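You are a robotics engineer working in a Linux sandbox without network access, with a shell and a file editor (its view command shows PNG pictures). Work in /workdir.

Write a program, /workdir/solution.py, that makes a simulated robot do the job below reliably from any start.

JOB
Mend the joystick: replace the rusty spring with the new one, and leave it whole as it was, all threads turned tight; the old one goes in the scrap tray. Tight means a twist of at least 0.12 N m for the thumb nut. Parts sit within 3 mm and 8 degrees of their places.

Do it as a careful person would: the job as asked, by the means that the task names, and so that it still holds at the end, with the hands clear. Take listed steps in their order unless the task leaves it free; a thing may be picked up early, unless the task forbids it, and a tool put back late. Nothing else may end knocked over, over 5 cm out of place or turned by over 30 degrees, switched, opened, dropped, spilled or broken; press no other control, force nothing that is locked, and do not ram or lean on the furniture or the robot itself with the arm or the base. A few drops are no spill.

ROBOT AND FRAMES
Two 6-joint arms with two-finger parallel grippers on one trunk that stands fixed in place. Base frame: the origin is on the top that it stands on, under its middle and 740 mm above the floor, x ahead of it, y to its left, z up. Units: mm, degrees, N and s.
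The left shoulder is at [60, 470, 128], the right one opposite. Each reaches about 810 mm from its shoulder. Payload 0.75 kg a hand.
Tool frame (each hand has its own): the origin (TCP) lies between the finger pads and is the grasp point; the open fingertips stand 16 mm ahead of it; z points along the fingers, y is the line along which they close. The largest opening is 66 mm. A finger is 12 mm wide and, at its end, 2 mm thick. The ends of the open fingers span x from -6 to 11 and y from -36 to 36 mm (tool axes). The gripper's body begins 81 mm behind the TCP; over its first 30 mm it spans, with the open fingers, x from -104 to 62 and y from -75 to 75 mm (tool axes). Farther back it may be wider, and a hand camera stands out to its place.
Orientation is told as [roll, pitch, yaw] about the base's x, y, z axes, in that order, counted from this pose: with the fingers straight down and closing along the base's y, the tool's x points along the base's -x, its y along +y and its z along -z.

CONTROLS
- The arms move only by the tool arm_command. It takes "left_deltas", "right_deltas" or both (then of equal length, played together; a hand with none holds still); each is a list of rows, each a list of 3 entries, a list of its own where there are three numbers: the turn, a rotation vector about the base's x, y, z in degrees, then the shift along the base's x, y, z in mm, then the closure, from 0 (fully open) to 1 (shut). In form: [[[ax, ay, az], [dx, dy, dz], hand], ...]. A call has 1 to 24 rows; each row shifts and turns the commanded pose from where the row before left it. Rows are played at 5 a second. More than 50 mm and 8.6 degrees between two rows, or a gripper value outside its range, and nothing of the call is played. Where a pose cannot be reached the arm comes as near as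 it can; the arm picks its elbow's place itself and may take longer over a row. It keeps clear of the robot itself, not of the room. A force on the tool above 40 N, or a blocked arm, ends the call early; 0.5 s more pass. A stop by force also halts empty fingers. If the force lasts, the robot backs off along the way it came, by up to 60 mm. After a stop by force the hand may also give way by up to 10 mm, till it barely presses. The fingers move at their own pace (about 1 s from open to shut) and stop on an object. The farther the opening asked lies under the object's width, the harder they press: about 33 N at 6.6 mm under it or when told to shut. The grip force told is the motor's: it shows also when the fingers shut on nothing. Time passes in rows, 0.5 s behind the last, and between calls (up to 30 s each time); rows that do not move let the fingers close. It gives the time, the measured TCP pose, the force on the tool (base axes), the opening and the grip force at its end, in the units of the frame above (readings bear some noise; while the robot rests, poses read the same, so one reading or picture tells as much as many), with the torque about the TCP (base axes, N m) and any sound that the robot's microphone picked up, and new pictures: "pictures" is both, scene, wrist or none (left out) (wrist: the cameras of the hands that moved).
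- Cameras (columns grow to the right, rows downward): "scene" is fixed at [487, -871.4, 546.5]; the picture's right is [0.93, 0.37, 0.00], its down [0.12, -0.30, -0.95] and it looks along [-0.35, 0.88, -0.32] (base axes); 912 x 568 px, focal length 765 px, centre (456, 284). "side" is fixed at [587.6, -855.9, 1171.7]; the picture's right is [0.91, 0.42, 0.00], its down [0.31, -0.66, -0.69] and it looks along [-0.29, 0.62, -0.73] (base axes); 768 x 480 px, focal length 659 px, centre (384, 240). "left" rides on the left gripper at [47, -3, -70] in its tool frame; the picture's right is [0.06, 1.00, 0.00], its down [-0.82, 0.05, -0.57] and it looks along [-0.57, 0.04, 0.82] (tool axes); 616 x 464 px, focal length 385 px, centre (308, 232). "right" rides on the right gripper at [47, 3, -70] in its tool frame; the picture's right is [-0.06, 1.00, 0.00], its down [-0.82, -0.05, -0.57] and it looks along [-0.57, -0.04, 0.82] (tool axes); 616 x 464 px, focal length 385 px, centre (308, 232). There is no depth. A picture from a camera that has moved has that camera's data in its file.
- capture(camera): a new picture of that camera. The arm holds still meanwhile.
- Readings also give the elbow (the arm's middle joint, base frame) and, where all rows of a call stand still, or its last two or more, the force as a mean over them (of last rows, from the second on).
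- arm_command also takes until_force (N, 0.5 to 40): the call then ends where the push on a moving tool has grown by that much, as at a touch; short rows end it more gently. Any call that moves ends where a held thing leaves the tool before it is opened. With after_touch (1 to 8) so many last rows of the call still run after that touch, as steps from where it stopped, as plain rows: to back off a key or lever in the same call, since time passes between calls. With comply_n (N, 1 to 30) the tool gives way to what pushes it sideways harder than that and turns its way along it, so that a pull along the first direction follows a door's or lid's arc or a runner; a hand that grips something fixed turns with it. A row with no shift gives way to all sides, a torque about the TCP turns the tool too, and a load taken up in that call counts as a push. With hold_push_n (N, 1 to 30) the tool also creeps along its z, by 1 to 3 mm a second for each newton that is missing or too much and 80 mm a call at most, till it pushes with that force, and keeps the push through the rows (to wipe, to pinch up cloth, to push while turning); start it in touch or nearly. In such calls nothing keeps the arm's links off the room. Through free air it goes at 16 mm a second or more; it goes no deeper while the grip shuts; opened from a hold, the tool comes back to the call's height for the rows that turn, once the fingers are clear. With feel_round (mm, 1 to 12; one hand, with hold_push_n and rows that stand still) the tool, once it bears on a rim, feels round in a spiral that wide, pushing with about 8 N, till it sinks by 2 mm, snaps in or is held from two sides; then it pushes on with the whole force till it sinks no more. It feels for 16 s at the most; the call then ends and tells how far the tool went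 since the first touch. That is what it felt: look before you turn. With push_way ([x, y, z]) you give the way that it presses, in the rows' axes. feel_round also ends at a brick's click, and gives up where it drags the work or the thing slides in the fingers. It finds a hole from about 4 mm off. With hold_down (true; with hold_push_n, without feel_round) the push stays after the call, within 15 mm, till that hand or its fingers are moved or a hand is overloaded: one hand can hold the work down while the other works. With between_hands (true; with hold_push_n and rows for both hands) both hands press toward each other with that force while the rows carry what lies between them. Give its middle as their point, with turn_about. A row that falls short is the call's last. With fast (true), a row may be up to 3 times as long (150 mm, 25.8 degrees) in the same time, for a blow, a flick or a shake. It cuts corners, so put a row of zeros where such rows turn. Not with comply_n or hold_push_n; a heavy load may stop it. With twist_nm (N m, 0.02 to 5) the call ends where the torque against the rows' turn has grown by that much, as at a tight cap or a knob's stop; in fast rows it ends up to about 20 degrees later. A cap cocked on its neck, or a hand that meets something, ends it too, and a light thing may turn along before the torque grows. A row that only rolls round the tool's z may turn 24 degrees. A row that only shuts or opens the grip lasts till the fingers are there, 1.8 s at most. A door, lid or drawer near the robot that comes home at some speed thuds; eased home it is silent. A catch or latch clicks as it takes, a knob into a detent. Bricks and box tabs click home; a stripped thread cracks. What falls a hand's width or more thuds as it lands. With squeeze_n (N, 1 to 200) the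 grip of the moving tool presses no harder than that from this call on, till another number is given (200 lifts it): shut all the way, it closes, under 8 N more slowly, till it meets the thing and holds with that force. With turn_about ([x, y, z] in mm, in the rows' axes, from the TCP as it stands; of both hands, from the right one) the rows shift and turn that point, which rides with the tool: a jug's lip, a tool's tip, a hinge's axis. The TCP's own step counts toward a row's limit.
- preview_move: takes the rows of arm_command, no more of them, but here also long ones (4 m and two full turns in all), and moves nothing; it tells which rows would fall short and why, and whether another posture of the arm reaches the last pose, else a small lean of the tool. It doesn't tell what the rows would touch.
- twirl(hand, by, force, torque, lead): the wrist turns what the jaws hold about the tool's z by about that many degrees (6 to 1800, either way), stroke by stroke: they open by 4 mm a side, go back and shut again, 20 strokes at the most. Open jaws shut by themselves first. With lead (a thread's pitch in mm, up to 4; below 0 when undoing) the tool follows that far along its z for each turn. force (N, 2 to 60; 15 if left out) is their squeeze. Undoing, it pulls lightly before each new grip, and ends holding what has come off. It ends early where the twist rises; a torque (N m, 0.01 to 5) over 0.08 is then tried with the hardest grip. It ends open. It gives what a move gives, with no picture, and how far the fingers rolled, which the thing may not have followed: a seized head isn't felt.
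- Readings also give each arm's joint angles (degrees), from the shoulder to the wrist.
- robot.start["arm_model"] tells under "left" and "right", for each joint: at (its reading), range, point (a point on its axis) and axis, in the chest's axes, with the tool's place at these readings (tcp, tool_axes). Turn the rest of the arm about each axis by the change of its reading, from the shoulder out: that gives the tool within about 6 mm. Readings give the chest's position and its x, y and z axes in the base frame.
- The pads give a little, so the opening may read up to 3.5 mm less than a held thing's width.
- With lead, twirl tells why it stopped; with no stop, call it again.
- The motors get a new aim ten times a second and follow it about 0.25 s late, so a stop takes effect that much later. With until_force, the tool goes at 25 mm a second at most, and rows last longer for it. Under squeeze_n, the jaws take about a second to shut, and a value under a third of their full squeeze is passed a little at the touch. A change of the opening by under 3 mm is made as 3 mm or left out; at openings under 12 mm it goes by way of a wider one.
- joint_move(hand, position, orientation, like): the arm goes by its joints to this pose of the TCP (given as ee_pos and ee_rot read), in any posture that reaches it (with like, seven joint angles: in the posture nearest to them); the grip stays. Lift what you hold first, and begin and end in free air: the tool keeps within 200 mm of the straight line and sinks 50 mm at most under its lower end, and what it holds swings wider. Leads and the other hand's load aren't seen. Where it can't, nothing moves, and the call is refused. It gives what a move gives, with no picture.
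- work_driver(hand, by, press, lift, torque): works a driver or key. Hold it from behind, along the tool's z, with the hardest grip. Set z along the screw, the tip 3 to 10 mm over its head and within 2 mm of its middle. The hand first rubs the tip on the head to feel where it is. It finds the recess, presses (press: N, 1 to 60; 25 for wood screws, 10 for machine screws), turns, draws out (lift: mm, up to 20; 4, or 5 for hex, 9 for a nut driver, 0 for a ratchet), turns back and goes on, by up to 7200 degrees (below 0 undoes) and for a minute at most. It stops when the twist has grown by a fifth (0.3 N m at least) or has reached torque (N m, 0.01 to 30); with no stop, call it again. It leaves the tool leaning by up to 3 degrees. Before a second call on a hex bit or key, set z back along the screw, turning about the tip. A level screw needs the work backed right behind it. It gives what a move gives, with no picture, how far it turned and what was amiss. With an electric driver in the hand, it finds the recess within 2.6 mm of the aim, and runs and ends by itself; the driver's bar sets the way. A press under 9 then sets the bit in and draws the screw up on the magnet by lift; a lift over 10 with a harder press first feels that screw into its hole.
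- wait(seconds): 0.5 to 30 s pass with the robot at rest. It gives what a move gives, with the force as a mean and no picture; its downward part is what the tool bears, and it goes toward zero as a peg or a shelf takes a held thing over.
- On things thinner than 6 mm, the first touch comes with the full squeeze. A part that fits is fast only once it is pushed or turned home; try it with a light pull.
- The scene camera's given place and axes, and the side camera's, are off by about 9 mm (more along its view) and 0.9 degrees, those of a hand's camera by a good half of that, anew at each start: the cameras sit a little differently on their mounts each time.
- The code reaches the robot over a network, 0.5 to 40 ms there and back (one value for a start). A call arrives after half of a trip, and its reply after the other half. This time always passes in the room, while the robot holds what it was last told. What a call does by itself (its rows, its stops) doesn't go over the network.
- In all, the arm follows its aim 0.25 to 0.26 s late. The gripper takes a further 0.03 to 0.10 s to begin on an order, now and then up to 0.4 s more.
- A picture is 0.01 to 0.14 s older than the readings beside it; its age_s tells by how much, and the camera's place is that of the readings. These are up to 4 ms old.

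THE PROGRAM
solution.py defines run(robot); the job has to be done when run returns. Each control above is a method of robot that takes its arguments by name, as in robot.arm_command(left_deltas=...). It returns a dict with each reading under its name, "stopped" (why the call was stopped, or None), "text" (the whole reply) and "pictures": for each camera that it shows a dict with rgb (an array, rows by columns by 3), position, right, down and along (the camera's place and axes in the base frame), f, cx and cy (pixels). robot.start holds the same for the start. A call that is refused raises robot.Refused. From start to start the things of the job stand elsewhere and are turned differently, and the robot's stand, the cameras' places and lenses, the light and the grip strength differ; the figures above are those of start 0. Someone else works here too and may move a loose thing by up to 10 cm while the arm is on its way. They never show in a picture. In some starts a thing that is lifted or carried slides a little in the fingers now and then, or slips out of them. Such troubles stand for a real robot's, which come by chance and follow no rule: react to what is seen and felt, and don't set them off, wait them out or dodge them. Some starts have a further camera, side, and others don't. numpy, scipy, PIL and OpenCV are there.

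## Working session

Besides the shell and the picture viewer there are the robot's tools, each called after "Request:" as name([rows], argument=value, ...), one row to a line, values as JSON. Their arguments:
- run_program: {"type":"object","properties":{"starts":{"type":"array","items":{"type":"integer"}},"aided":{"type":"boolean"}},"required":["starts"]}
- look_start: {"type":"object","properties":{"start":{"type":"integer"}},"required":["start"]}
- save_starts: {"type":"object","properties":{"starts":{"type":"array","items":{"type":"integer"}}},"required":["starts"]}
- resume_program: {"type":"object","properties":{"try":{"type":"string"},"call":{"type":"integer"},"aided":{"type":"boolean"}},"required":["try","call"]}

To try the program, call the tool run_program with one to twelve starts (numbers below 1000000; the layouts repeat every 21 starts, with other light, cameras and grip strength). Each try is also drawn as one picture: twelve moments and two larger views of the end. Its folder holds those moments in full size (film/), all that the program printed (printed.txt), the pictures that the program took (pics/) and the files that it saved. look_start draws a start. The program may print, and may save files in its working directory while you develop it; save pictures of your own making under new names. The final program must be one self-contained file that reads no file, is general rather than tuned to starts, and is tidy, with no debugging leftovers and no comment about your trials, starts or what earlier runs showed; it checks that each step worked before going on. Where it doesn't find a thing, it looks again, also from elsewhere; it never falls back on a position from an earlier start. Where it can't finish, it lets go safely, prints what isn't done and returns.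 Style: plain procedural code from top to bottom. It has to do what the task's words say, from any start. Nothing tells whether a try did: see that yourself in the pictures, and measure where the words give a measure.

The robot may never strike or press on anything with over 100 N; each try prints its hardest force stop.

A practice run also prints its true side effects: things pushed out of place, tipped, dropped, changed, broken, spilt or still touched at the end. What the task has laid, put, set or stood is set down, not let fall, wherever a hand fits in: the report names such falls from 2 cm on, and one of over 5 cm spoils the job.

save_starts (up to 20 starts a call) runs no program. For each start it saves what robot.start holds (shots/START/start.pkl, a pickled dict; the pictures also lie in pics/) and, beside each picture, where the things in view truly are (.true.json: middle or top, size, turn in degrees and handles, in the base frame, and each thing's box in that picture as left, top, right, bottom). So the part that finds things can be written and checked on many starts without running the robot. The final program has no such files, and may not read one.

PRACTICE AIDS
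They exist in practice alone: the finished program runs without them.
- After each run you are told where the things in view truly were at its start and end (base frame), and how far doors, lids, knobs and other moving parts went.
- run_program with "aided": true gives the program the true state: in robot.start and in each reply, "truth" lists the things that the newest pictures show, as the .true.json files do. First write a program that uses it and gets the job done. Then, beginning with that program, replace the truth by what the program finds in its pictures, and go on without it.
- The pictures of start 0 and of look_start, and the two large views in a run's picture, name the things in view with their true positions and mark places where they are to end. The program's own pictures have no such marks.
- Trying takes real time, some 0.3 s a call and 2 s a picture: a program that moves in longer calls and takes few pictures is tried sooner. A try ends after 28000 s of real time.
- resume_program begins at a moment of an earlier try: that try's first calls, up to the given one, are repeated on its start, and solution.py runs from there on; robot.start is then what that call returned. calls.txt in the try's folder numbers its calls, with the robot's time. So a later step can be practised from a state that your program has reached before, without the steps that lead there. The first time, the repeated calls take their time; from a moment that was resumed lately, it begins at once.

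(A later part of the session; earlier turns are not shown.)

```bash
cd /workdir && cat plan.py see.py
```

```text
# ---------------------------------------------------------------- room to move

CELL = 6.0
GRID = np.stack(np.meshgrid(np.arange(-210, 600, CELL), np.arange(-630, 630, CELL), np.arange(3, 282, CELL), indexing='ij'), -1)
HAND = np.array([(-3, y, -93, 26) for y in (-55, -18, 18, 55)] +
                [(50, 0, -84, 14), (-95, 0, -120, 32), (-55, 0, -128, 24), (-10, 0, -125, 30), (0, 0, -162, 32)], float)
FINGER = np.array([(2, 2, 12, 6), (1, 4, 0, 9), (0, 8, -18, 15), (0, 14, -42, 22), (0, 14, -66, 22)], float)
ABOVE_STUD = STUD + 28


def block(place, radius, top, half=(0, 0), bottom=-50.0):
    """An upright box with rounded corners; with no half sizes, a cylinder."""
    return SimpleNamespace(pose=place if np.ndim(place) == 2 else frame([*place, 0]), radius=radius, half=half,
                           bottom=bottom, top=top)


def robot_blocks(job, margin=0):
    shapes = [((0, 0), 50, 60, (0, 0)), ((-3, 0), 40, 100, (0, 0))]
    for arm in job.arms:
        x, y, _ = arm.shoulder
        shapes += [((x, y), 108, 15, (0, 0)), ((x, y), 75, 85, (0, 0)), ((x, y), 55, 165, (0, 0)), ((x - 130, y), 10, 55, (65, 45))]
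    post = [block((24 - 0.32 * z, 0), 28, z + 30, bottom=z - 30) for z in range(130, 560, 60)]
    return post + [block(place, radius + margin, top + margin, half) for place, radius, top, half in shapes]


def block_around(pose, name):
    hull = PARTS[name].hull
    half = abs(hull[:, :2]).max(0)
    radius = 8.0 if PARTS[name].keyed else half[0]
    return block(pose, radius, pose[2, 3] + PARTS[name].top, half - radius)


def thing_blocks(job, skip=()):
    blocks = []
    for name, pose in job.places.items():
        if name == 'joystick':
            blocks += [block(pose, 8, 30 if 'base top' in skip else 39, (77, 67)), block(pose, 30, 48)]
            if 'stick' not in skip:
                blocks.append(block(pose, 8, STUD))
                blocks += [block_around(raised(pose, height), n) for n, height in job.stacked.items()]
        elif name == 'tray':
            blocks += [block(pose @ frame([63 * s, 0, 0]), 2, 25, (0, 53)) for s in (-1, 1)]
            blocks += [block(pose @ frame([0, 53 * s, 0]), 2, 25, (63, 0)) for s in (-1, 1)]
        elif name not in skip:
            blocks.append(block_around(pose, name))
    return blocks


def beside(thing, points):
    own = abs((points[..., :2] - thing.pose[:2, 3]) @ thing.pose[:2, :2]) - thing.half
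    return np.hypot(*np.moveaxis(np.maximum(own, 0), -1, 0)) - thing.radius


def distance(job, points, skip=()):
    """How far points lie from the mapped clutter, the robot's fixed parts and the known things."""
    index = np.clip(np.round((points - GRID[0, 0, 0]) / CELL).astype(int), 0, np.array(GRID.shape[:3]) - 1)
    z = points[..., 2]
    best = np.hypot(job.clutter[tuple(np.moveaxis(index, -1, 0))], np.maximum(z - GRID[0, 0, -1, 2], 0))
    for thing in robot_blocks(job, 8) + thing_blocks(job, skip):
        above = np.maximum(np.maximum(z - thing.top, thing.bottom - z), 0)
        best = np.minimum(best, np.hypot(np.maximum(beside(thing, points), 0), above))
    return best


def hand_balls(width):
    return np.vstack([HAND] + [(FINGER + [0, width / 2, 0, 0]) * [1, side, 1, 1] for side in (-1, 1)])


def loaded_balls(arm):
    if not arm.load:
        return hand_balls(arm.width)
    hull = PARTS[arm.load].hull
    points = np.vstack([hull[::len(hull) // 40], [[0, 0, 0], PARTS[arm.load].top * UP]])
    return np.vstack([hand_balls(arm.width), np.c_[carry(arm.held, points), np.ones(len(points))]])


def room(job, arm, poses, balls, skip=(), floor=-40):
    """For each tool pose, the millimetres that the arm has to spare; joint limits count in too."""
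    angles, elbow, wrist = posture(arm.model, inv(arm.mount) @ poses)
    angles = angles - arm.offsets
    spare = 20 * np.minimum(angles - LOW, HIGH - angles).min(-1)
    points = np.einsum('...ij,kj->...ki', poses[..., :3, :3], balls[:, :3]) + poses[..., None, :3, 3]
    forearm = wrist[..., None, :] + (elbow - wrist)[..., None, :] * np.linspace(0, 0.8, 6)[:, None]
    free = np.minimum(distance(job, points, skip), points[..., 2] - floor)
    return np.min([spare, (free - balls[:, 3]).min(-1), distance(job, forearm).min(-1) - 34], 0)


def exits(spare, pose):
    """Roomy poses straight above pose that can be reached from it; if there are none, pose itself."""
    least = min(spare(pose) - 2, 8)
    tops = [raised(pose, h) for h in (0, 15, 35, 70, 120, 180, 240, 300) if h == 0 or pose[2, 3] + h < 420]
    return [top for top in tops if spare(top) > 12 and spare(line(pose, top, 12)).min() > least] or [pose]


def crossing(arm, spare, a, b):
    path = sweep(arm.model, a, b)
    away = np.linalg.norm(path[:, None, :3, 3] - [a[:3, 3], b[:3, 3]], axis=2)
    needed = np.minimum((spare(np.array([a, b])) + 0.1 * away).min(1) - 3, 22)
    return path if (spare(path) > needed).all() else None


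def route(job, arm, start, end, balls):
    """A clear way from start to end: straight up, across by the joints, with detours if need be, and straight down."""
    spare = lambda poses: room(job, arm, poses, balls, floor=-5)
    ups, downs = exits(spare, start), exits(spare, end)
    strays = np.random.default_rng(0).normal(size=(100, 3, 6)) * np.linspace(0.2, 1.3, 100)[:, None, None] * [20, 25, 25, 30, 30, 20]
    vias = np.linspace(*solve(arm.model, np.array([ups[-1], downs[-1]])), 3) + strays
    vias = chain(arm.model, np.clip(vias.reshape(-1, 6), LOW + 3, HIGH - 3))
    stops = np.array([start, end, *ups, *downs, *vias[(spare(vias) > 30) & (vias[:, 2, 3] > 150) & (vias[:, 2, 2] < -0.3)][:40]])
    angles = solve(arm.model, stops) * [1, 1, 1, 0.5, 0.5, 0.3]
    cost = np.linalg.norm(angles[:, None] - angles, axis=2) + 40
    cost[:2], cost[:, :2] = np.inf, np.inf
    cost[0, 2:2 + len(ups)] = [1 + 0.2 * (up - start)[2, 3] for up in ups]
    cost[2 + len(ups):2 + len(ups) + len(downs), 1] = [1 + 0.2 * (down - end)[2, 3] for down in downs]
    legs = {}
    while len(legs) < 250:
        before, way = dijkstra(cost, indices=0, return_predecessors=True)[1], [1]
        while way[0] > 0:
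            way.insert(0, before[way[0]])
        if way[0] < 0:
            break
        pairs = list(zip(way[1:-2], way[2:-1]))
        for a, b in pairs:
            if (a, b) not in legs:
                legs[a, b] = crossing(arm, spare, stops[a], stops[b])
            if legs[a, b] is None:
                cost[a, b] = np.inf
                break
        else:
            return np.concatenate([line(start, stops[way[1]]), *(legs[pair] for pair in pairs), line(stops[way[-2]], end)])
    return None


def off_shoulder(arm, place, turn):
    """The bearing from place to the arm's shoulder, turned by so much toward the robot's front."""
    x, y = arm.shoulder[:2] - place[:2]
    return np.degrees(np.arctan2(y, x)) - turn * np.sign(arm.shoulder[1])


def overlook(arm, x, y, turn=50, lean=35):
    """A high pose over the arm's own half of the table; at a lean of 35 degrees the camera looks straight down."""
    place = np.array([x, y * np.sign(arm.shoulder[1]), 370.0])
    return frame(place, attitude(off_shoulder(arm, place, turn), lean))


def go_home(job, arm):
    if arm.away and not any(travel(job, arm, overlook(arm, x, 420)) for x in (300, 260, 340)):
        raise Trouble('the %s arm has no clear way back' % arm.hand)
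    arm.away = False


def way_to(job, arm, target):
    """A clear way to target, direct or else by the arm's own half of the table; None if there is none."""
    balls = loaded_balls(arm)
    if room(job, arm, target, balls) > 0:
        for stops in ([arm.pose, target], [arm.pose, overlook(arm, 300, 420), target]):
            legs = [route(job, arm, start, end, balls) for start, end in zip(stops, stops[1:])]
            if all(leg is not None for leg in legs):
                return np.concatenate(legs)
    return None


def travel(job, arm, target, drop=0):
    """Go to target by a clear way, if there is one and the hand can come down from there by drop."""
    path = way_to(job, arm, target)
    if path is None:
        SAY(arm, 'no route to', target[:3, 3], round(bearing_of(target)), 'room', room(job, arm, np.array([arm.pose, target]), loaded_balls(arm)))
        return False
    for other in job.arms:
        if other is not arm:
            go_home(job, other)
    if not in_reach(arm, np.concatenate([path, line(target, raised(target, -drop), 40)])):
        return False
    arm.away = True
    for piece in np.array_split(path, len(path) // 12 + 1):
        miss = follow(arm, piece)
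        if np.linalg.norm(miss[:3]) > 25 or np.linalg.norm(miss[3:]) > 10:
            raise Trouble('the %s arm was held up on its way' % arm.hand)
    move(arm, target, rest=2)
    return True


def come_over(job, arm, place, holds, height):
    """Go to that height over the first of the holds on place that has a clear way; that hold, or None."""
    return next((hold for hold in holds[:12] if travel(job, arm, raised(place @ hold, height), height)), None)


def grasp(name, bearing, lean=None):
    """The tool's pose in the part's frame."""
    part = PARTS[name]
    if lean in (None, part.lean):
        return frame(part.height * UP - attitude(bearing, part.lean) @ part.pad, attitude(bearing, part.lean))
    return frame(max(part.height, 8) * UP - attitude(bearing, lean) @ [2, 0, 12], attitude(bearing, lean))


def grasps(name):
    return [grasp(name, bearing) for bearing in ((90, 270) if PARTS[name].keyed else range(0, 360, 10))]


def opening(name):
    return min(PARTS[name].width + 22, 66)


def ease(arm, poses):
    """A mild liking for postures near the middle of the joints' ranges."""
    angles = posture(arm.model, poses)[0] - arm.offsets
    cramped = np.maximum(8 - np.minimum(angles - LOW, HIGH - angles), 0).sum(-1)
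    stretched = np.maximum(abs(angles[..., 2] - 107) - 35, 0)
    return -2 * cramped - 0.3 * stretched - abs(angles - [0, 0, 95, 0, 75, 0]) @ [0, 0, 0.03, 0.03, 0.02, 0.008]


def ranked(job, arm, name, place, holds, rise, skip, cost=0, least=2):
    """The holds on a part at place that can be come down to from rise above, the roomiest first."""
    tools = place @ np.array(holds)
    columns = np.stack([raised(tools, h) for h in np.linspace(0, rise, 5)], 1)
    spare = room(job, arm, columns, hand_balls(opening(name)), skip).min(-1)
    return [holds[i] for i in np.argsort(cost - np.minimum(spare, 28) - ease(arm, tools)) if spare[i] > least]


def nearest_first(job, name):
    return sorted(job.arms, key=lambda arm: np.linalg.norm(arm.shoulder - job.places[name][:3, 3]))


def seat_of(job, name):
    """Where a part is on the stick, or else where it belongs."""
    return raised(job.places['joystick'], job.stacked.get(name, PARTS[name].seat))


def stick_grasps(job, arm, name, holds=None):
    seat = seat_of(job, name)
    return ranked(job, arm, name, seat, holds or grasps(name), ABOVE_STUD - seat[2, 3], ['stick'])


def table_grasps(job, arm, name, holds=None, least=2):
    skip = [name] + ['base top'] * bool(job.places[name][2, 3] > 30)
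    return ranked(job, arm, name, job.places[name], grasps(name) if holds is None else holds, 60, skip, 0, least)


def parking_spots(job, arm, name, holds, keep_clear=()):
    """Poses on the table for a part that leave room for each of the holds, the roomiest and nearest first."""
    part, places = PARTS[name], GRID[::3, ::3, 0].reshape(-1, 3) * [1, 1, 0]
    far = np.linalg.norm(places - job.places['joystick'][:3, 3], axis=1)
    spare = distance(job, places + 3 * UP) - part.radius
    spare = np.minimum(spare, beside(block_around(job.places['tray'], 'tray'), places) - part.radius)
    for x, y, z, r in keep_clear:
        sideways = np.maximum(np.hypot(places[:, 0] - x, places[:, 1] - y) - part.radius, 0)
        spare = np.minimum(spare, np.hypot(sideways, max(z - part.top, 0)) - r)
    good = (spare > 16) & (far < 360)
    if not good.any():
        return []
    yaws = np.arange(0, 360, 20)
    poses = frame(places[good, None], rot(yaws[:, None] * UP)).reshape(-1, 4, 4)
    spare, merit = np.repeat(spare[good], len(yaws)), -0.015 * np.repeat(far[good], len(yaws))
    for hold in holds:
        spare = np.minimum(spare, room(job, arm, poses @ hold, hand_balls(opening(name))))
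        merit = merit + ease(arm, poses @ hold)
    merit = merit + np.minimum(spare, 30)
    return [poses[i] for i in np.argsort(-merit)[:60] if spare[i] > 8]


def claim(name, place, hold):
    """Balls that cover a part and the hand that takes it."""
    balls = hand_balls(opening(name))
    return list(np.c_[carry(place @ hold, balls[:, :3]), balls[:, 3]]) + [np.r_[place[:3, 3], PARTS[name].radius]]


def plan_parking(job, arm, name, holds):
    """Spots for a part that leave room for the grasps still to come."""
    keep_clear = []
    if 'new spring' in job.places:
        ways = next(filter(None, (table_grasps(job, other, 'new spring') for other in nearest_first(job, 'new spring'))), [])
        keep_clear += claim('new spring', job.places['new spring'], ways[0]) if ways else []
    for later in list(job.stacked)[1:4] if 'old spring' in job.stacked else []:
        spots = parking_spots(job, arm, later, [grasp(later, 90)], keep_clear)
        keep_clear += claim(later, spots[0], grasp(later, 90)) if spots else []
    return (parking_spots(job, arm, name, holds, keep_clear) or parking_spots(job, arm, name, holds)
            or parking_spots(job, arm, name, holds[:1]))


# ---------------------------------------------------------------- finding things

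GAZE = np.array([-0.57, 0.0, 0.82])


def match(view, shape, pose, hidden, spread, reach=0, yaws=(0,)):
    """The pose near the given one at which shape fits the picture best, and how well (0 to 1)."""
    camera = eye(view)
    maps = edge_maps(view, hidden) if reach else None
    fits = []
    for yaw in yaws:
        guess = prior = inv(camera) @ pose @ upright((0, 0, 0), yaw)
        for pixels in [reach] * (reach > 0) + [25] * (reach > 25):
            guess = slide_onto(view, maps, shape, guess, pixels)
        fits.append(track(view, shape, guess, hidden, spread, (14, 10, 7, 5, 3, 2, 2)[2 * (len(yaws) == 1):], prior))
    best, quality = max(fits, key=lambda fit: fit[1])
    DRAW(view, shape, best, hidden)
    return camera @ best, quality


def on_table(pose):
    return upright(pose[:3, 3] * [1, 1, 0], bearing_of(pose))


def colour_logs(view):
    """The picture's red, green and blue as logarithms, counted from the table's colour."""
    return np.moveaxis(np.log(cv2.GaussianBlur(view.rgb.astype(np.float32), (0, 0), 1.2) + 12) - view.arm.table_colour, 2, 0)


def learn_table(arm, views):
    arm.table_colour = np.zeros(3)
    colours = np.concatenate([colour_logs(view)[:, finger_shade(view) == 0].T for view in views])
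    green = colours @ [-0.5, 1, -0.5]
    arm.table_colour = np.median(colours[green > np.median(green)], 0)


def blue_mask(view):
    red, green, blue = colour_logs(view)
    return (blue - red > 0.22) & (blue - green > 0.24) & (blue > -0.7)


def red_mask(view):
    red, green, blue = colour_logs(view)
    return (red - green > 0.5) & (red - blue > 0.4)


def pixels_of(view, points):
    own = carry(inv(eye(view)), points)
    at = np.round(project(view.k, np.where(own[..., 2:] > 20, own, [1e4, 0, 1]))).astype(int)
    inside = (at >= 0).all(-1) & (at < view.image.shape[1::-1]).all(-1)
    return inside, at[inside][:, 1], at[inside][:, 0]


def table_mask(view):
    """Where the picture shows the bare table."""
    red, green, blue = colour_logs(view)
    bare = ((green - (red + blue) / 2 > -0.05) & (red - blue < 0.4) & (hand_shade(view) == 0)).astype(np.uint8)
    bare = cv2.erode(cv2.morphologyEx(bare, cv2.MORPH_CLOSE, np.ones((3, 3))), np.ones((5, 5)))
    _, labels, stats, _ = cv2.connectedComponentsWithStats(bare)
    return (labels > 0) & (stats[labels, cv2.CC_STAT_AREA] > 6000)


def patches(view, mask, height):
    """The mask's patches as (area, place), were they lying at that height."""
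    mask = cv2.morphologyEx(mask.astype(np.uint8), cv2.MORPH_OPEN, np.ones((3, 3)))
    _, _, stats, middles = cv2.connectedComponentsWithStats(mask)
    camera, found = eye(view), []
    for middle, area in zip(middles[1:], stats[1:, cv2.CC_STAT_AREA]):
        ray = camera[:3, :3] @ np.r_[(middle - view.k[1:]) / view.k[0], 1]
        depth = (height - camera[2, 3]) / min(ray[2], -0.01)
        if 0 < depth < 900:
            found.append((area * (depth / view.k[0]) ** 2 / -ray[2], (camera[:3, 3] + depth * ray) * [1, 1, 0]))
    return found


def best_fit(shape, hints, spread, yaws, enough):
    """Try shape at each hinted (view, place); of the fits that are good enough, near ones count for more."""
    off_centre = lambda hint: np.linalg.norm(project(hint[0].k, carry(inv(eye(hint[0])), hint[1])) - [308, 150])
    best, most = None, -np.inf
    for view, place in sorted(hints, key=off_centre)[:12]:
        pose, quality = match(view, shape, upright(place), hand_shade(view), spread, 30, yaws)
        merit = quality - (np.linalg.norm(eye(view)[:3, 3] - place) - 450) / 800
        SAY(view.arm, 'hint v%d' % view.number, place, 'q %.2f merit %.2f' % (quality, merit), pose[:3, 3], round(bearing_of(pose)))
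        if quality > enough and merit > most:
            best, most = pose, merit
        if most > 0.85:
            break
    return best


def footprints(job, skip=None):
    blocks = robot_blocks(job) + [block_around(pose, name) for name, pose in job.places.items() if name != skip]
    return [thing for thing in blocks if thing.bottom < 0]


def find_loose(job, views, name):
    """Look for a thing among the patches on the table that no other thing accounts for."""
    part = PARTS[name]
    others = footprints(job, name)
    hints = []
    for view in views:
        mask = red_mask(view) if name == 'tray' else ~table_mask(view)
        hints += [(view, place) for area, place in patches(view, mask, part.top / 2)
                  if 1.5 < area / part.radius ** 2 < 12 + 4 * part.top / part.radius
                  and min(beside(thing, place) for thing in others) > 0]
    yaws = range(-80, 81, 20) if part.keyed else (0,)
    pose = best_fit(part.shape, hints, [20, 20, 4, 1, 1, 10 if part.keyed else 0.01], yaws, 0.57)
    if pose is not None:
        job.places[name] = on_table(pose)
    return pose is not None


def strange_patches(job, view, name):
    """Places where something of about the part's size hides table that should be in plain sight."""
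    camera, (rows, columns) = eye(view), view.image.shape[:2]
    pixels = np.stack(np.meshgrid(np.arange(2, columns, 4), np.arange(2, rows, 4)), -1)
    rays = np.dstack([(pixels - view.k[1:]) / view.k[0], np.ones(pixels.shape[:2])]) @ camera[:3, :3].T
    rays = rays / np.maximum(-rays[..., 2:], 0.05)
    heights = np.arange(3, 280, 12)[:, None, None, None]
    plain = (distance(job, camera[:3, 3] + rays * (camera[2, 3] - heights), [name]) > 8).all(0)
    plain = cv2.resize(plain.astype(np.uint8), (columns, rows), interpolation=cv2.INTER_NEAREST) > 0
    hidden = shade(view, [carry(inv(camera) @ job.places['tray'], PARTS['tray'].hull)], 6, cv2.dilate(hand_shade(view), np.ones((9, 9))))
    strange = cv2.morphologyEx((plain & (hidden == 0) & ~table_mask(view)).astype(np.uint8), cv2.MORPH_OPEN, np.ones((11, 11)))
    return [place for area, place in patches(view, strange, 12) if 0.5 < area / (PARTS[name].width * PARTS[name].top) < 10]


def find_joystick(job, views):
    hints = [(view, place) for view in views for area, place in patches(view, blue_mask(view), 212) if area > 700]
    pose = best_fit(stick_shape(job.stacked), hints, [30, 30, 20, 4, 4, 10], range(0, 360, 15), 0.55)
    if pose is not None:
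        job.places['joystick'] = on_table(pose @ frame(150 * UP))
    return pose is not None


def orange_key(sightings, yaw):
    """How orange the pictures are where the base's orange key lies if the joystick is turned by yaw."""
    total = 0.0
    for view, pose in sightings:
        red, _, blue = colour_logs(view)
        key = carry(pose @ upright((0, 0, 0), yaw), slab(9, 6, 1, 39.3, 39.3, at=(-16, -56.4)))
        total += np.median(sample(red - blue, project(view.k, key)[None]))
    return total


def calibrate(job):
    """Fit each arm's mounting, joint offsets and camera so that all sightings of the joystick agree."""
    lift, start, data = frame(200 * UP), job.places['joystick'], []
    shifted = lambda x: nudged(start, np.r_[x[:2], 0, 0, 0, x[2]])
    mount = lambda arm, own: frame(arm.shoulder + [*own[13:15], 0], rot([*own[15:], 0])) @ frame(-arm.shoulder)
    doubt = np.r_[[2.5] * 6, 0.5, 0.5, 0.5, 0.4, 0.4, 0.6, 1.5, 3, 3, 0.5, 0.5]
    arms = [arm for arm in job.arms if arm.sightings]
    for arm in arms:
        angles, reads, seen = (np.array(x) for x in zip(*[(v.angles, v.read, pose @ lift) for v, pose in arm.sightings]))
        data.append((arm, angles, inv(chain(arm.model, angles)) @ reads, seen))

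    def misses(x):
        out = []
        for (arm, angles, bias, seen), own in zip(data, x[3:].reshape(len(arms), -1)):
            camera = mount(arm, own) @ chain(arm.model, angles + own[:6]) @ bias @ nudged(arm.finger_camera, own[6:12])
            expected = inv(camera) @ shifted(x) @ lift
            expected[:, 2, 3] *= 1 + own[12] / 100
            out += [(gap(seen, expected) / [0.7, 0.7, 1.5, 0.2, 0.2, 0.25]).ravel(), own / doubt]
        return np.concatenate(out)

    fit = least_squares(misses, np.r_[0, 0, 0, np.ravel([np.r_[arm.offsets, np.zeros(11)] for arm in arms])],
                        loss='soft_l1', max_nfev=25)
    job.places['joystick'] = shifted(fit.x)
    for arm, own in zip(arms, fit.x[3:].reshape(len(arms), -1)):
        arm.offsets, arm.camera, arm.mount = own[:6], nudged(arm.finger_camera, own[6:12]), mount(arm, own)
        arm.pose = true_pose(arm, arm.angles, arm.read)


def map_clutter(job):
    """Space is empty where a picture sees the bare table through it, and so is all above an empty place."""
    filled = np.ones(GRID.shape[:3], bool)
    for view in job.views:
        index = np.nonzero(filled)
        inside, rows, columns = pixels_of(view, GRID[index])
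        inside[inside] = table_mask(view)[rows, columns]
        filled[tuple(i[inside] for i in index)] = False
    ground = filled[:, :, 0]
    for thing in footprints(job):
        ground = ground & (beside(thing, GRID[:, :, 0]) > 14)
    ground = cv2.morphologyEx(ground.astype(np.uint8), cv2.MORPH_OPEN, np.ones((2, 2))) > 0
    beyond_edge = binary_dilation(filled[:, :, 0].all(1), iterations=3)
    filled[beyond_edge, :, 1:] = False
    filled &= ground[:, :, None]
    filled[[0, -1]] = filled[:, [0, -1]] = True
    job.clutter = distance_transform_edt(~filled).astype(np.float32) * CELL
```

```bash
cd /workdir && sed -n 1,380p task.py
```

```text
# ---------------------------------------------------------------- the survey

STATIONS = np.array([(300, 420, 80), (420, 220, 80), (200, 280, 50), (20, 260, 30), (130, 80, 60), (330, 10, 30)])
ROUNDS = [((0, 0, 0), 35), ((30, -40, -25), 25), ((-20, -10, 30), 15)]
SIDES = [(35, 52), (80, 35), (110, 0), (150, -15), (180, -5), (-150, -20), (-35, 52)]


def watching(arm, point, turn, lean, height):
    """The tool's pose at that height from which the camera looks at point."""
    axes = attitude(off_shoulder(arm, point, turn), lean)
    gaze = axes @ GAZE
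    return frame(point + gaze * (height - point[2]) / gaze[2], axes)


def look_around(job, shift, lean):
    views = [look(arm) for arm in job.arms for station in STATIONS + shift if travel(job, arm, overlook(arm, *station, lean))]
    job.views += views
    return views


def measure_arms(job):
    """Look at the joystick from all sides and calibrate the arms by what is seen; tell whether that went well."""
    job.arms = nearest_first(job, 'joystick')
    for arm in job.arms:
        arm.sightings = []
    for arm in job.arms:
        for turn, lean in SIDES:
            if not travel(job, arm, watching(arm, job.places['joystick'][:3, 3] + 140 * UP, turn, lean, 345)):
                continue
            job.views.append(view := look(arm))
            count = len(arm.sightings)
            pose, quality = match(view, stick_shape(job.stacked), job.places['joystick'], finger_shade(view),
                                  [30, 30, 30, 4, 4, 4], 70 if count < 3 else 25, (-6, 0, 6) if count < 2 else (0,))
            SAY(arm, 'sight q %.2f' % quality, gap(pose @ frame(200 * UP), raised(job.places['joystick'], 200)))
            if quality > 0.55:
                arm.sightings.append((view, inv(eye(view)) @ pose))
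                if orange_key(job.arms[0].sightings, 180) > orange_key(job.arms[0].sightings, 0) + 0.6:
                    job.places['joystick'] = job.places['joystick'] @ upright((0, 0, 0), 180)
                    for each in job.arms:
                        each.sightings = [(v, seen @ upright((0, 0, 0), 180)) for v, seen in each.sightings]
                calibrate(job)
    return len(job.arms[0].sightings) >= 5 and len(job.arms[1].sightings) >= 2


def learn_cameras(job):
    """Find each hand camera's place and the table's colour in it; tell whether the fingers were made out."""
    qualities = []
    for arm in job.arms:
        views = [view for view in job.views if view.arm is arm]
        quality, arm.finger_camera = max(map(find_camera, views), key=lambda fit: fit[0])
        arm.camera = arm.finger_camera
        learn_table(arm, views)
        qualities.append(quality)
        SAY(arm, 'camera q %.2f' % quality, gap(arm.camera, arm.told_camera))
    return min(qualities) > 0.6


def survey(job):
    for shift, lean in ROUNDS:
        views = look_around(job, shift, lean)
        if learn_cameras(job) and find_joystick(job, views) and measure_arms(job):
            break
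    else:
        raise Trouble('the joystick was not found')
    for arm in job.arms: SAY(arm, 'offsets', arm.offsets, 'cam', gap(arm.camera, arm.finger_camera), 'mount', gap(arm.mount @ frame(arm.shoulder), frame(arm.shoulder)), 'J', job.places['joystick'][:3, 3], round(bearing_of(job.places['joystick']), 1))
    for name in ('tray', 'new spring'):
        if not (find_loose(job, job.views, name) or any(find_loose(job, look_around(job, *r), name) for r in ROUNDS[1:])):
            raise Trouble('the %s was not found' % name)
    map_clutter(job)


# ---------------------------------------------------------------- looking closely

ENOUGH_POINTS = 120


def likelier(view, shape, pose, hidden, spread, reach, drops=(0,)):
    """Fit shape where it should be and in wider searches; the first fit counts unless another is clearly better."""
    near = match(view, shape, pose, hidden, np.minimum(spread, [2, 2, 2, 0.5, 0.5, 2]))
    far = max((match(view, shape, raised(pose, -drop), hidden, spread, reach) for drop in drops), key=lambda fit: fit[1])
    DBG.q = [round(float(f[1]), 2) for f in (near, far)]
    return far if far[1] > near[1] + 0.07 else near


def on_shaft(job, pose):
    return np.linalg.norm((pose - job.places['joystick'])[:2, 3]) < 12


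def fit_part(job, view, name, pose, spread, drops=(0,)):
    """Fit a part that is in the hand, where the rubber grip squashes, or on the shaft, which hides some of it."""
    part, top = PARTS[name], pose[2, 3] + PARTS[name].top - 4
    shaft = [slab(9, 9, 0, top, SHOULDER)] * bool(top < SHOULDER) + [lathe([(3, top), (3, STUD)])] * bool(top < STUD)
    shaft = [carry(inv(eye(view)) @ job.places['joystick'], cloud) for cloud in shaft if on_shaft(job, pose)]
    squash = min((view.width + 1.1) / part.width, 1) if view.load == 'grip' else 1
    return likelier(view, [cloud * [squash, 1, 1] for cloud in part.shape], pose, shade(view, shaft, 5, finger_shade(view)),
                    spread, 24, drops)


def check_hold(job, view):
    """Measure how the held part lies in the fingers, which close along its own x; a spring's coils hide its depth."""
    arm, before = view.arm, view.arm.pose @ view.arm.held
    pose, quality = fit_part(job, view, arm.load, before, [0.5, 3, 3, 3, 0.3, 0.3], (0, 4, 8, -4))
    SAY(arm, 'hold', arm.load, DBG.q, gap(inv(before) @ pose, np.eye(4)))
    if PARTS[arm.load] is SPRING:
        pose = pose @ frame((inv(pose) @ before)[2, 3] * UP)
    if quality > 0.35:
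        arm.held = view.held = inv(arm.pose) @ pose


def stick_in_sight(job, view, camera, hidden):
    """How many points of the joystick's outline a camera there would see."""
    return len(contours(view, [carry(inv(camera) @ job.places['joystick'], c) for c in stick_shape(job.stacked)], hidden)[0])


def sight_stick(job, view, level, hidden, rise_spread=1.0):
    """The pose of the stick's point at that level as the picture shows it; None if it is not there."""
    shape = [cloud - level * UP for cloud in stick_shape(job.stacked)]
    guess = raised(job.places['joystick'], level)
    seen = stick_in_sight(job, view, eye(view), hidden)
    if seen < ENOUGH_POINTS:
        SAY(view.arm, 'stick hidden', seen)
        return guess
    pose, quality = likelier(view, shape, guess, hidden, [5, 5, rise_spread, 0.15, 0.15, 3], 24)
    SAY(view.arm, 'stick', seen, DBG.q, gap(pose, guess))
    return pose if quality > 0.5 else None


def resight(job, view, level):
    """Correct the held part's and the joystick's places; tell whether the joystick is about where it was."""
    if view.load:
        check_hold(job, view)
    pose = sight_stick(job, view, level, hand_shade(view))
    if pose is not None:
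        job.places['joystick'] = on_table(pose)
    return pose is not None


def inspect(job, arm, name):
    """Measure the topmost part on the stick; its pose in the joystick's frame, or None if it is not made out."""
    view, part = look(arm), PARTS[name]
    spread = [3, 3, 1 if part is SPRING else 5, 0.5, 0.5, 3 if part.keyed else 0.01]
    pose, quality = fit_part(job, view, name, seat_of(job, name), spread)
    height = job.stacked.pop(name)
    stick = sight_stick(job, view, height, shade(view, [carry(inv(eye(view)) @ pose, part.hull)], 5, finger_shade(view)))
    job.stacked[name] = height
    if stick is None or quality < 0.35:
        SAY(arm, 'inspect', name, 'FAILED q %.2f' % quality)
        return None
    job.places['joystick'] = on_table(stick)
    SAY(arm, 'inspect', name, 'q %.2f' % quality, gap(frame(height * UP) @ inv(stick) @ pose, frame(part.seat * UP)))
    return frame(height * UP) @ inv(stick) @ pose


def spot(job, view, name):
    """Correct the place of a thing on the table; tell whether it is about where it was."""
    part, place = PARTS[name], job.places[name]
    if view.load:
        check_hold(job, view)
    pose, quality = likelier(view, part.shape, place, hand_shade(view), [15, 15, 2, 0.5, 0.5, 5 if part.keyed else 0.01], 40)
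    SAY(view.arm, 'spot', name, DBG.q, gap(pose, place))
    if quality > 0.45:
        job.places[name] = raised(on_table(pose), place[2, 3])
    return quality > 0.45


def views_around(job, arm, point):
    """Pictures of a point from one side after another."""
    return (look(arm) for turn, lean in SIDES if travel(job, arm, watching(arm, point, turn, lean, 345)))


def find_moved_stick(job, view):
    pose, quality = match(view, stick_shape(job.stacked), job.places['joystick'], hand_shade(view), [30, 30, 3, 1, 1, 10], 130,
                          range(-45, 46, 15))
    SAY(view.arm, 'moved stick q %.2f' % quality, gap(pose, job.places['joystick']))
    if quality > 0.55:
        job.places['joystick'] = on_table(pose)
    return quality > 0.55


def close_views(job, place):
    """Pictures of a place on the table from three sides, each from as near as there is room."""
    arm = min(job.arms, key=lambda arm: np.linalg.norm(arm.shoulder - place))
    jaws(arm, 66)
    return [look(arm) for side in (0, 120, 240)
            if any(travel(job, arm, watching(arm, place + 12 * UP, side + turn, 0, height))
                   for height in (90, 150, 220, 345) for turn in (0, 35, -35))]


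def evidence(views, lie, pose, share):
    """By how many points the outline of a part that rests so at pose meets edges beyond the given share."""
    name, total = LIES[lie].name, 0.0
    features = [carry(LIES[lie].own, cloud) for cloud in PARTS[name].shape + UNDERSIDES.get(name, [])]
    for view in views:
        seen_at = inv(eye(view)) @ pose
        shape = sorted(features, key=lambda cloud: -np.linalg.norm(carry(seen_at, (cloud.min(0) + cloud.max(0)) / 2)))
        count = len(contours(view, [carry(seen_at, cloud) for cloud in shape], view.hidden)[0])
        total += match(view, shape, pose, view.hidden, [3, 3, 1.5, 0.5, 0.5, 3], 12)[1] * max(count, 30) - share * count
    return total


def examine(job, name, place):
    """Look closely whether a part is at place, and how it rests: the way that explains the most edges counts."""
    views, last, fits = close_views(job, place), job.places[name], []
    others = [carry(pose, PARTS[other].hull) for other, pose in job.places.items() if other in LIES and other != name]
    others += [carry(job.places['joystick'], cloud) for cloud in stick_shape(job.stacked)[1:]]
    for view in views:
        view.hidden = shade(view, [carry(inv(eye(view)), cloud) for cloud in others], 4, hand_shade(view))
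    for lie, view in product([lie for lie in LIES if LIES[lie].name == LIES[name].name], views):
        keyed = PARTS[lie].keyed
        found = match(view, PARTS[lie].body, upright(place, bearing_of(last)), view.hidden,
                      [30, 30, 1.5, 0.5, 0.5, 10 if keyed else 0.01], 90, range(-82, 90, 15) if keyed else (0,))[0]
        for yaw in (0, 180) if keyed and LIES[lie].name in ONE_WAY_UP else (0,):
            pose = raised(on_table(found), place[2]) @ upright((0, 0, 0), yaw)
            fits.append((evidence(views, lie, pose, 0.51 if lie == name else 0.53), lie, pose))
    points, lie, pose = max(fits, key=lambda fit: fit[0], default=(0, name, last))
    DBG.examined(job, name, place, views, fits)
    if points < 7:
        return False
    del job.places[name]
    job.places[lie] = pose
    if lie != name:
        raise Trouble('the %s has fallen over' % LIES[name].name)
    return True


def lies_over(job, name, place):
    return beside(block_around(job.places[name], name), place) < 0


def leads(job, arm, name):
    """Places where a lost part may be, the likeliest first."""
    last = job.places[name][:3, 3]
    for view in views_around(job, arm, last + PARTS[name].top * UP):
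        yield from sorted(strange_patches(job, view, name), key=lambda place: np.linalg.norm(place - last))
    yield last + 36 * UP if lies_over(job, 'joystick', last) and last[2] < 30 else last
    yield job.places['tray'][:3, 3] + 4 * UP
    for view in look_around(job, *ROUNDS[0]):
        yield from strange_patches(job, view, name)


def hunt(job, arm, name):
    """Look from several sides for a thing that is not where it was."""
    last, tried = job.places[name], []
    if name in LIES:
        for place in leads(job, arm, name):
            if all(np.linalg.norm(place - other) > 25 for other in tried):
                tried.append(place)
                if examine(job, name, place):
                    SAY(arm, 'hunted', name, gap(job.places[name], last))
                    return
    else:
        for view in views_around(job, arm, last[:3, 3] + PARTS[name].top * UP):
            if find_moved_stick(job, view) if name == 'joystick' else find_loose(job, [view], name):
                SAY(arm, 'hunted', name, gap(job.places[name], last))
                return
    raise Trouble('the %s is not to be found' % name)


def find_on_stick(job, arm, name):
    """Look from the side whether a part is on the shaft, and how far down it has gone."""
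    job.stacked.pop(name, None)
    heights = [THREAD_START] if name == 'nut' else [PARTS[name].seat] + [SHOULDER] * (name != 'cap')
    for view in islice(views_around(job, arm, job.places['joystick'][:3, 3] + heights[0] * UP), 3):
        resight(job, view, heights[0])
        for height in heights:
            place = raised(job.places['joystick'], height)
            pose, quality = fit_part(job, view, name, place, [3, 3, 3, 2, 2, 3])
            SAY(arm, 'on stick?', name, height, DBG.q, gap(pose, place))
            if quality > 0.5 and np.linalg.norm(gap(pose, place)[:3]) < 9:
                job.stacked[name] = height
                return True
    return False


def locate(job, arm, name, last):
    """Find a part that was last known to be at that pose, on the stick or on the table."""
    if not (np.linalg.norm((last - job.places['joystick'])[:2, 3]) < 20 and find_on_stick(job, arm, name)):
        job.places[name] = on_table(last)
        hunt(job, arm, name)


# ---------------------------------------------------------------- taking and leaving

def take(job, arm, name, place):
    """Count the part at place as held from now on."""
    if not PARTS[name].keyed:
        place = upright(place[:3, 3], bearing_of(arm.pose) - 90)
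    arm.load, arm.held = name, inv(arm.pose) @ place
    arm.held[1, 3] = 0
    job.places.pop(name, None)
    job.stacked.pop(name, None)


def close_on(job, arm, name, place, hold):
    """Come down round a part at place and close on it; tell whether it is between the fingers."""
    settle(arm, raised(place @ hold, 8), pace=8)
    miss = settle(arm, place @ hold, 1.0, 5, pace=4)
    if np.linalg.norm(miss[:3]) > 4 or not -6 < jaws(arm, 0) - width_in(name, hold) < 3:
        SAY(arm, 'FAILED closing on', name, 'width', arm.width, 'miss', miss, 'F', arm.force)
        release(arm, name)
        return False
    SAY(arm, 'closed on', name, 'width', arm.width, 'miss', miss, 'F', arm.force)
    take(job, arm, name, place)
    return True


def release(arm, name, rise=26):
    arm.load = None
    jaws(arm, opening(name))
    settle(arm, raised(arm.pose, rise), 2.5, 3, pace=7)
    command(arm, [np.zeros(6)])


def pick(job, arm, name, holds=None):
    """Take a part from the table; tell whether one of the holds served."""
    holds = grasps(name) if holds is None else holds
    for _ in range(6):
        place = job.places[name]
        jaws(arm, opening(name))
        hold = come_over(job, arm, place, holds and table_grasps(job, arm, name, holds), 50)
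        if hold is None:
            break
        if not spot(job, look(arm), name):
            hunt(job, arm, name)
        elif np.linalg.norm(gap(job.places[name], place)) < 12:
            if close_on(job, arm, name, job.places[name], hold):
                move(arm, raised(arm.pose, 25), pace=6, rest=2)
                check_hold(job, look(arm))
                return True
            holds = [other for other in holds if other is not hold]
    return False


def set_down(job, arm, place):
    name, tool = arm.load, place @ inv(arm.held)
    settle(arm, raised(tool, 4), 1.5, 3, pace=9)
    move(arm, raised(tool, -1.5), pace=2.5)
    SAY(arm, 'set down', name, gap(arm.pose @ arm.held, place), 'F', arm.force)
    job.places[name] = upright(np.r_[(arm.pose @ arm.held)[:2, 3], place[2, 3]], bearing_of(place))
    command(arm, [np.r_[2.5 * UP, 0, 0, 0]])
    release(arm, name, 50)
    if not spot(job, look(arm), name):
        hunt(job, arm, name)


def park(job, arm, *next_hold):
    """Stand the held part on the table where the hand has room to take it again, by this hold or by the next."""
    name = arm.load
    spots = plan_parking(job, arm, name, [inv(arm.held), *next_hold])
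    tool = come_over(job, arm, np.eye(4), [place @ inv(arm.held) for place in spots], 40)
    if tool is None:
        raise Trouble('there is no room on the table for the %s' % name)
    place = tool @ arm.held
    check_hold(job, look(arm))
    set_down(job, arm, place)


def scrapped(job):
    """The old spring's name among the places if it rests in the tray, whichever way up."""
    return [lie for lie, pose in job.places.items() if lie.startswith('old spring') and lies_over(job, 'tray', pose[:3, 3])]


def scrap(job, arm):
    """Stand the held part in the tray."""
    name = arm.load
    places = [upright((x, y, 4), yaw) for x in (0, -18, 18) for y in (0, -12, 12) for yaw in range(0, 360, 15)]
    for _ in range(4):
        tray, holds = job.places['tray'], [place @ inv(arm.held) for place in places]
        holds = ranked(job, arm, name, tray, holds, 70, [], [0.3 * np.linalg.norm(place[:2, 3]) for place in places])
        hold = come_over(job, arm, tray, holds, 70)
        if hold is None:
            break
        if not spot(job, look(arm), 'tray'):
            hunt(job, arm, 'tray')
        elif np.linalg.norm(gap(job.places['tray'], tray)) < 12:
            set_down(job, arm, job.places['tray'] @ hold @ arm.held)
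            break
    if not scrapped(job):
```

```bash
cd /workdir && sed -n 380,733p task.py
```

```text
    if not scrapped(job):
        raise Trouble('the %s could not be put in the tray' % name)


# ---------------------------------------------------------------- work on the stick

def clear_view(job, arm):
    """A picture of the joystick from here, or from a little aside if the held part hides it."""
    view = look(arm)
    in_sight = lambda tool: stick_in_sight(job, view, tool @ arm.camera, hand_shade(view))
    if in_sight(arm.pose) < 1.3 * ENOUGH_POINTS:
        asides = [frame(rot((bearing_of(arm.pose) + turn) * UP) @ [far, 0, 0]) @ arm.pose for turn in range(0, 360, 45) for far in (35, 60)]
        asides = [tool for tool in asides if room(job, arm, line(arm.pose, tool, 12), loaded_balls(arm)).min() > 10]
        if asides:
            move(arm, max(asides, key=in_sight), pace=15, rest=2)
            view = look(arm)
    return view


def come_over_stick(job, arm, name, holds=None):
    """Bring the hand over the stud as if it held the part there, and return the hold it has there."""
    for _ in range(4):
        before = job.places['joystick']
        seat = seat_of(job, name)
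        hold = come_over(job, arm, seat, stick_grasps(job, arm, name, holds), ABOVE_STUD - seat[2, 3])
        if hold is None:
            break
        if not resight(job, clear_view(job, arm), STUD):
            hunt(job, arm, 'joystick')
        elif np.linalg.norm(gap(job.places['joystick'], before)) < 12:
            move(arm, raised(job.places['joystick'], ABOVE_STUD - 5) @ hold, pace=15)
            return hold
    raise Trouble('the joystick could not be reached')


def grip_on_stick(job, arm, name):
    for _ in range(3):
        jaws(arm, opening(name))
        hold = come_over_stick(job, arm, name)
        settle(arm, raised(seat_of(job, name) @ hold, 24), 2.0, 2, pace=15)
        if resight(job, look(arm), job.stacked[name]) and close_on(job, arm, name, seat_of(job, name), hold):
            return
        move(arm, raised(job.places['joystick'], ABOVE_STUD) @ hold, pace=12)
    raise Trouble('the %s could not be gripped' % name)


def held_height(arm):
    return (arm.pose @ arm.held)[2, 3]


def draw_up(arm, height):
    """Draw the held part straight up the shaft till its underside is at that height."""
    start, low = arm.pose, held_height(arm)
    for _ in range(25):
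        if held_height(arm) > height - 1.5:
            return
        miss = move(arm, raised(start, min(held_height(arm) + 25, height) - low), pace=4)
        SAY(arm, '  up', round(held_height(arm), 1), miss, 'F', arm.force)
    raise Trouble('the %s does not come off' % arm.load)


def comes_free(job, arm):
    """Lift the held part a little; tell whether it left the joystick behind, else set it back."""
    aim, low = arm.aim, held_height(arm)
    for _ in range(20):
        if held_height(arm) < low + 7 and not arm.reply['stopped']:
            move(arm, raised(arm.pose, 3), pace=1.5)
            SAY(arm, '  pull', round(held_height(arm) - low, 1), 'lead', gap(arm.aim, arm.read)[:3], 'F', arm.force)
    command(arm, [np.zeros(6)])
    view = look(arm)
    check_hold(job, view)
    stick = sight_stick(job, view, low, hand_shade(view), 6)
    if held_height(arm) > low + 4 and (stick is None or stick[2, 3] - low < (held_height(arm) - low) / 2):
        return True
    retreat(arm, aim)
    job.stacked[arm.load], arm.load = low, None
    return False


def wrist_left(arm, way):
    """How far the wrist can still roll, anticlockwise (way 1) or clockwise (-1)."""
    return 160 + way * np.sign(arm.model['axis'][0][2]) * arm.angles[5]


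def grip_nut(job, arm, way):
    """Wind the open hand back and close it on the nut."""
    roll(arm, -way * wrist_left(arm, -way), fast=True)
    command(arm, [np.zeros(6)])
    for _ in range(3):
        seen = inspect(job, arm, 'nut')
        if seen is not None:
            job.stacked['nut'] = height = float(np.clip(seen[2, 3], PARTS['nut'].seat, THREAD_START))
            tool = frame(job.places['joystick'][:3, 3] + (244.5 - 0.6 * (THREAD_START - height)) * UP, attitude(bearing_of(arm.pose)))
            miss = settle(arm, tool, 0.9, 8, pace=4)
            width = jaws(arm, 0)
            SAY(arm, 'nut grip', 'miss', miss, 'width', width, 'z', round(arm.pose[2, 3], 1))
            if abs(width - PARTS['nut'].width) < 3.5:
                return
            jaws(arm, opening('nut'))
        move(arm, raised(arm.pose, 10), rest=2)
    raise Trouble('the nut could not be gripped')


def unscrew(job, arm):
    jaws(arm, opening('nut'))
    hold = come_over_stick(job, arm, 'nut')
    settle(arm, raised(seat_of(job, 'nut') @ hold, 5), pace=8)
    for stroke in range(16):
        grip_nut(job, arm, 1)
        roll(arm, wrist_left(arm, 1), 0.9 * (job.stacked['nut'] < THREAD_START), fast=True)
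        SAY(arm, 'stroke', stroke, 'width', arm.width, 'T', arm.reply[arm.hand + '_ft_torque'], 'F', arm.force)
        if stroke >= 7 and stroke % 2:
            take(job, arm, 'nut', frame([*arm.pose[:2, 3], job.stacked['nut']]))
            if comes_free(job, arm):
                return
        jaws(arm, opening('nut'))
    raise Trouble('the nut does not come off')


def take_off(job, arm, name):
    if name == 'nut':
        unscrew(job, arm)
    else:
        grip_on_stick(job, arm, name)
        if not comes_free(job, arm):
            release(arm, name)
            raise Trouble('the %s is stuck' % name)
    draw_up(arm, STUD + 12)
    move(arm, raised(arm.pose, ABOVE_STUD - held_height(arm)), pace=8)


def lower(job, arm, goal, end):
    """Slide the held part down the shaft till its underside is at end, trying round about where it catches."""
    catches = [] if PARTS[arm.load] is SPRING else [STUD, SHOULDER]
    probes = [(rot(turn * UP) @ [far, 0, 0], twist) for far, step in ((0, 180), (0.9, 60), (1.8, 45), (2.8, 40))
              for turn, twist in zip(range(0, 360, step), [0, 2.5, -2.5] * 3)]
    failures = 0
    while held_height(arm) > end + 0.5:
        now, aim = held_height(arm), arm.aim
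        shift, twist = probes[failures]
        target = max([end - 1, now - 14] + [catch + 3 if now > catch + 5 else catch - 4.5 for catch in catches if now > catch - 3])
        if target - 3 in catches:
            settle(arm, goal(target, shift, twist), 0.9, 3, pace=5)
        elif move(arm, goal(target, shift, twist), pace=3)[2] < -1.5 and target > end:
            move(arm, goal(target, shift, twist), pace=3)
        astray = gap(arm.pose, goal(target))
        SAY(arm, '  down', round(target, 1), astray, 'F', arm.force)
        if astray[2] > 3 and PARTS[arm.load] is SPRING and held_height(arm) < SPRING.seat + 12:
            arm.held = inv(arm.pose) @ raised(arm.pose @ arm.held, SPRING.seat - held_height(arm))
            retreat(arm, aim)
            break
        if astray[2] > (2.0 if target > end else 3.8):
            caught, failures = held_height(arm), failures + 1
            retreat(arm, aim)
            if failures == len(probes):
                raise Trouble('the %s does not go down the shaft' % arm.load)
            command(arm, [np.zeros(6)])
            (resight(job, look(arm), caught) if failures == 1 else check_hold(job, look(arm)))
            settle(arm, goal(max(held_height(arm), caught + 1.5), *probes[failures]), 0.7, 3, pace=3)
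        elif target < end:
            break
        elif catches and target < STUD and target - 3 not in catches:
            off = astray[:3] * [1, 1, 0] - shift
            give = shift + off * max(1 - 1.2 / np.linalg.norm(off), 0)
            job.places['joystick'], failures = frame(give) @ job.places['joystick'], 0


def press_cap(arm, goal):
    """Push ever harder till the cap snaps home; tell whether that was heard."""
    aim, force = arm.aim, arm.force[2]
    for _ in range(24):
        move(arm, goal(held_height(arm) - 2), pace=1)
        SAY(arm, '  press', gap(arm.pose @ arm.held, goal(238) @ arm.held), 'F', arm.force)
        snapped = 'snap' in arm.reply['text']
        if snapped or arm.reply['stopped'] or arm.force[2] - force > 32:
            retreat(arm, frame(aim[:3, 3] - [0, 0, 3], aim[:3, :3]))
            return snapped
    raise Trouble('the cap does not snap home')


def put_on(job, arm):
    """Thread the held part onto the stick and leave it at its seat."""
    name = arm.load
    part = PARTS[name]
    seat = THREAD_START if name == 'nut' else part.seat
    yaws = (0,) if part.keyed else range(0, 360, 10)
    before = inv(arm.held)
    turn = come_over_stick(job, arm, name, [upright((0, 0, 0), yaw) @ before for yaw in yaws]) @ inv(before)

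    def goal(height, shift=np.zeros(3), twist=0.0):
        return frame(shift) @ job.places['joystick'] @ upright(height * UP, twist) @ turn @ inv(arm.held)

    move(arm, goal(STUD + 7), pace=8, rest=2)
    resight(job, look(arm), STUD)
    for attempt in range(8):
        if part is SPRING:
            lower(job, arm, goal, seat + 7)
            move(arm, goal(seat + 5), pace=3, rest=2)
            resight(job, look(arm), seat)
            settle(arm, goal(seat + 2), 0.6, 6, pace=3)
        lower(job, arm, goal, seat + 4 * (name == 'cap'))
        snapped = name == 'cap' and press_cap(arm, goal)
        hold = grasp(name, bearing_of(turn @ inv(arm.held)))
        job.stacked[name] = seat
        release(arm, name)
        if snapped or name == 'nut':
            return
        seen = inspect(job, arm, name)
        if seen is None:
            locate(job, arm, name, seat_of(job, name))
            if job.stacked.get(name) == seat:
                return
            break
        if np.hypot(*seen[:2, 3]) < (1.1 + 0.15 * attempt if part is SPRING else 3) and seen[2, 3] < seat + 5:
            return
        if not close_on(job, arm, name, job.places['joystick'] @ upright([*seen[:2, 3], seat if part is SPRING else seen[2, 3]]), hold):
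            break
    raise Trouble('the %s does not go onto its seat' % name)


def tighten(job, arm):
    """Turn the nut down till two strokes in a row end on the twist."""
    settle(arm, raised(arm.pose, -24), pace=8)
    stops = 0
    for stroke in range(16):
        grip_nut(job, arm, -1)
        before = arm.angles[5]
        reply = roll(arm, -(40 if stops else wrist_left(arm, -1)), -0.9 * (not stops), 4 if stops else 14, twist_nm=0.16)
        SAY(arm, 'stroke', stroke, 'turned', round(arm.angles[5] - before), 'width', arm.width, 'T', arm.reply[arm.hand + '_ft_torque'], 'F', arm.force)
        stops = stops + 1 if 'torque' in (reply['stopped'] or '') else 0
        jaws(arm, opening('nut'))
        if stops >= 2 and job.stacked['nut'] < PARTS['nut'].seat + 3.5:
            job.stacked['nut'] = PARTS['nut'].seat
            release(arm, 'nut')
            return
    raise Trouble('the nut does not tighten')


# ---------------------------------------------------------------- the job

def proper_holds(job, arm, name):
    """The holds with which the arm could turn a fallen part over, or thread a standing one onto the stick."""
    holds = [grasp(name, 90)] if LIES[name].after else stick_grasps(job, arm, name)
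    return holds if PARTS[name].keyed or not holds else grasps(name)


def clear_out(job, name):
    """Move a part that stands too cramped for its proper hold to an open place; tell whether that could be done."""
    holds = [grasp(name, bearing, lean) for lean in (-30, 0, 20, 32, LEAN) for bearing in range(0, 360, 90 if PARTS[name].keyed else 10)]
    holds = [hold for hold in holds if width_in(name, hold) < opening(name) - 9]
    for arm in job.arms:
        if pick(job, arm, name, holds):
            park(job, arm, grasp(name, 90))
            return True
    return False


def make_room(job, name):
    """While the table is still empty, see to it that a part can be taken with ease later on."""
    if not any(table_grasps(job, arm, name, least=12) for arm in job.arms if stick_grasps(job, arm, name)):
        clear_out(job, name)


def fetch(job, name):
    """Pick a part up by a proper hold, and return the arm that has it."""
    for _ in range(3):
        for arm in job.arms if name in ORDER else nearest_first(job, name):
            if pick(job, arm, name, proper_holds(job, arm, name)):
                return arm
        if not clear_out(job, name):
            break
    raise Trouble('the %s could not be picked up' % name)


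def turn_over(job, lie):
    """Give a fallen part a quarter turn: take it with the hand leaning one way and set it down leaning the other."""
    arm, after = fetch(job, lie), LIES[lie].after
    arm.load, arm.held = after, arm.held @ LIES[lie].own @ inv(LIES[after].own)
    park(job, arm, grasp(after, 90))
    if not examine(job, after, job.places[after][:3, 3]):
        hunt(job, arm, after)


def remove(job, name):
    arm = nearest_first(job, 'tray')[0] if name == 'old spring' else job.arms[0]
    if name in job.stacked:
        take_off(job, arm, name)
        (scrap if name == 'old spring' else park)(job, arm)
    elif name == 'old spring' and not scrapped(job):
        scrap(job, fetch(job, name))


def install(job, name):
    if name in job.stacked:
        take_off(job, arm := job.arms[0], name)
    else:
        arm = fetch(job, name)
    put_on(job, arm)
    if name == 'nut':
        tighten(job, arm)
    move(arm, raised(arm.pose, max(ABOVE_STUD + 18 - arm.pose[2, 3], 0)), pace=12)


def free_hand(job, arm):
    """Stand what a hand still holds on the table, or find it again if it has slipped out."""
    name, last = arm.load, arm.pose @ arm.held
    if has_slipped(arm):
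        SAY(arm, 'SLIPPED', name, last[:3, 3], 'width', arm.width)
        release(arm, name)
        locate(job, arm, name, last)
    else:
        if on_shaft(job, last):
            draw_up(arm, ABOVE_STUD)
        park(job, arm)


def persist(job, step, name):
    """Do a step; where it goes wrong, free the hands, stand up what has fallen and begin it afresh."""
    for tries_left in reversed(range(6)):
        try:
            for arm in job.arms:
                if arm.load:
                    free_hand(job, arm)
            while fallen := [lie for lie in LIES if lie in job.places and LIES[lie].after and lie not in scrapped(job)]:
                turn_over(job, fallen[0])
            return step(job, name)
        except Trouble as trouble:
            SAY(job.arms[0], 'TROUBLE', trouble)
            if not tries_left:
                raise


def let_go(job, arm):
    """Leave what a hand still holds on the table, or else on what lies below it, and take the hand away."""
    if arm.load and not on_shaft(job, arm.pose @ arm.held):
        with suppress(Trouble, arm.robot.Refused):
            free_hand(job, arm)
    with suppress(Trouble, arm.robot.Refused):
        while arm.load and held_height(arm) > 1 and move(arm, raised(arm.pose, -min(held_height(arm), 10)), pace=3)[2] > -5:
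            pass
    with suppress(Trouble, arm.robot.Refused):
        if arm.load:
            release(arm, arm.load)
        go_home(job, arm)


def seen_whole(job):
    """Whether the joystick's outline is that of the whole stick."""
    for view in islice(views_around(job, job.arms[0], job.places['joystick'][:3, 3] + 140 * UP), 3):
        pose, quality = likelier(view, stick_shape(job.stacked), job.places['joystick'], hand_shade(view), [5, 5, 2, 0.5, 0.5, 3], 24)
        SAY(view.arm, 'whole', DBG.q, gap(pose, job.places['joystick']))
        if quality > 0.6:
            return True
    return False
```

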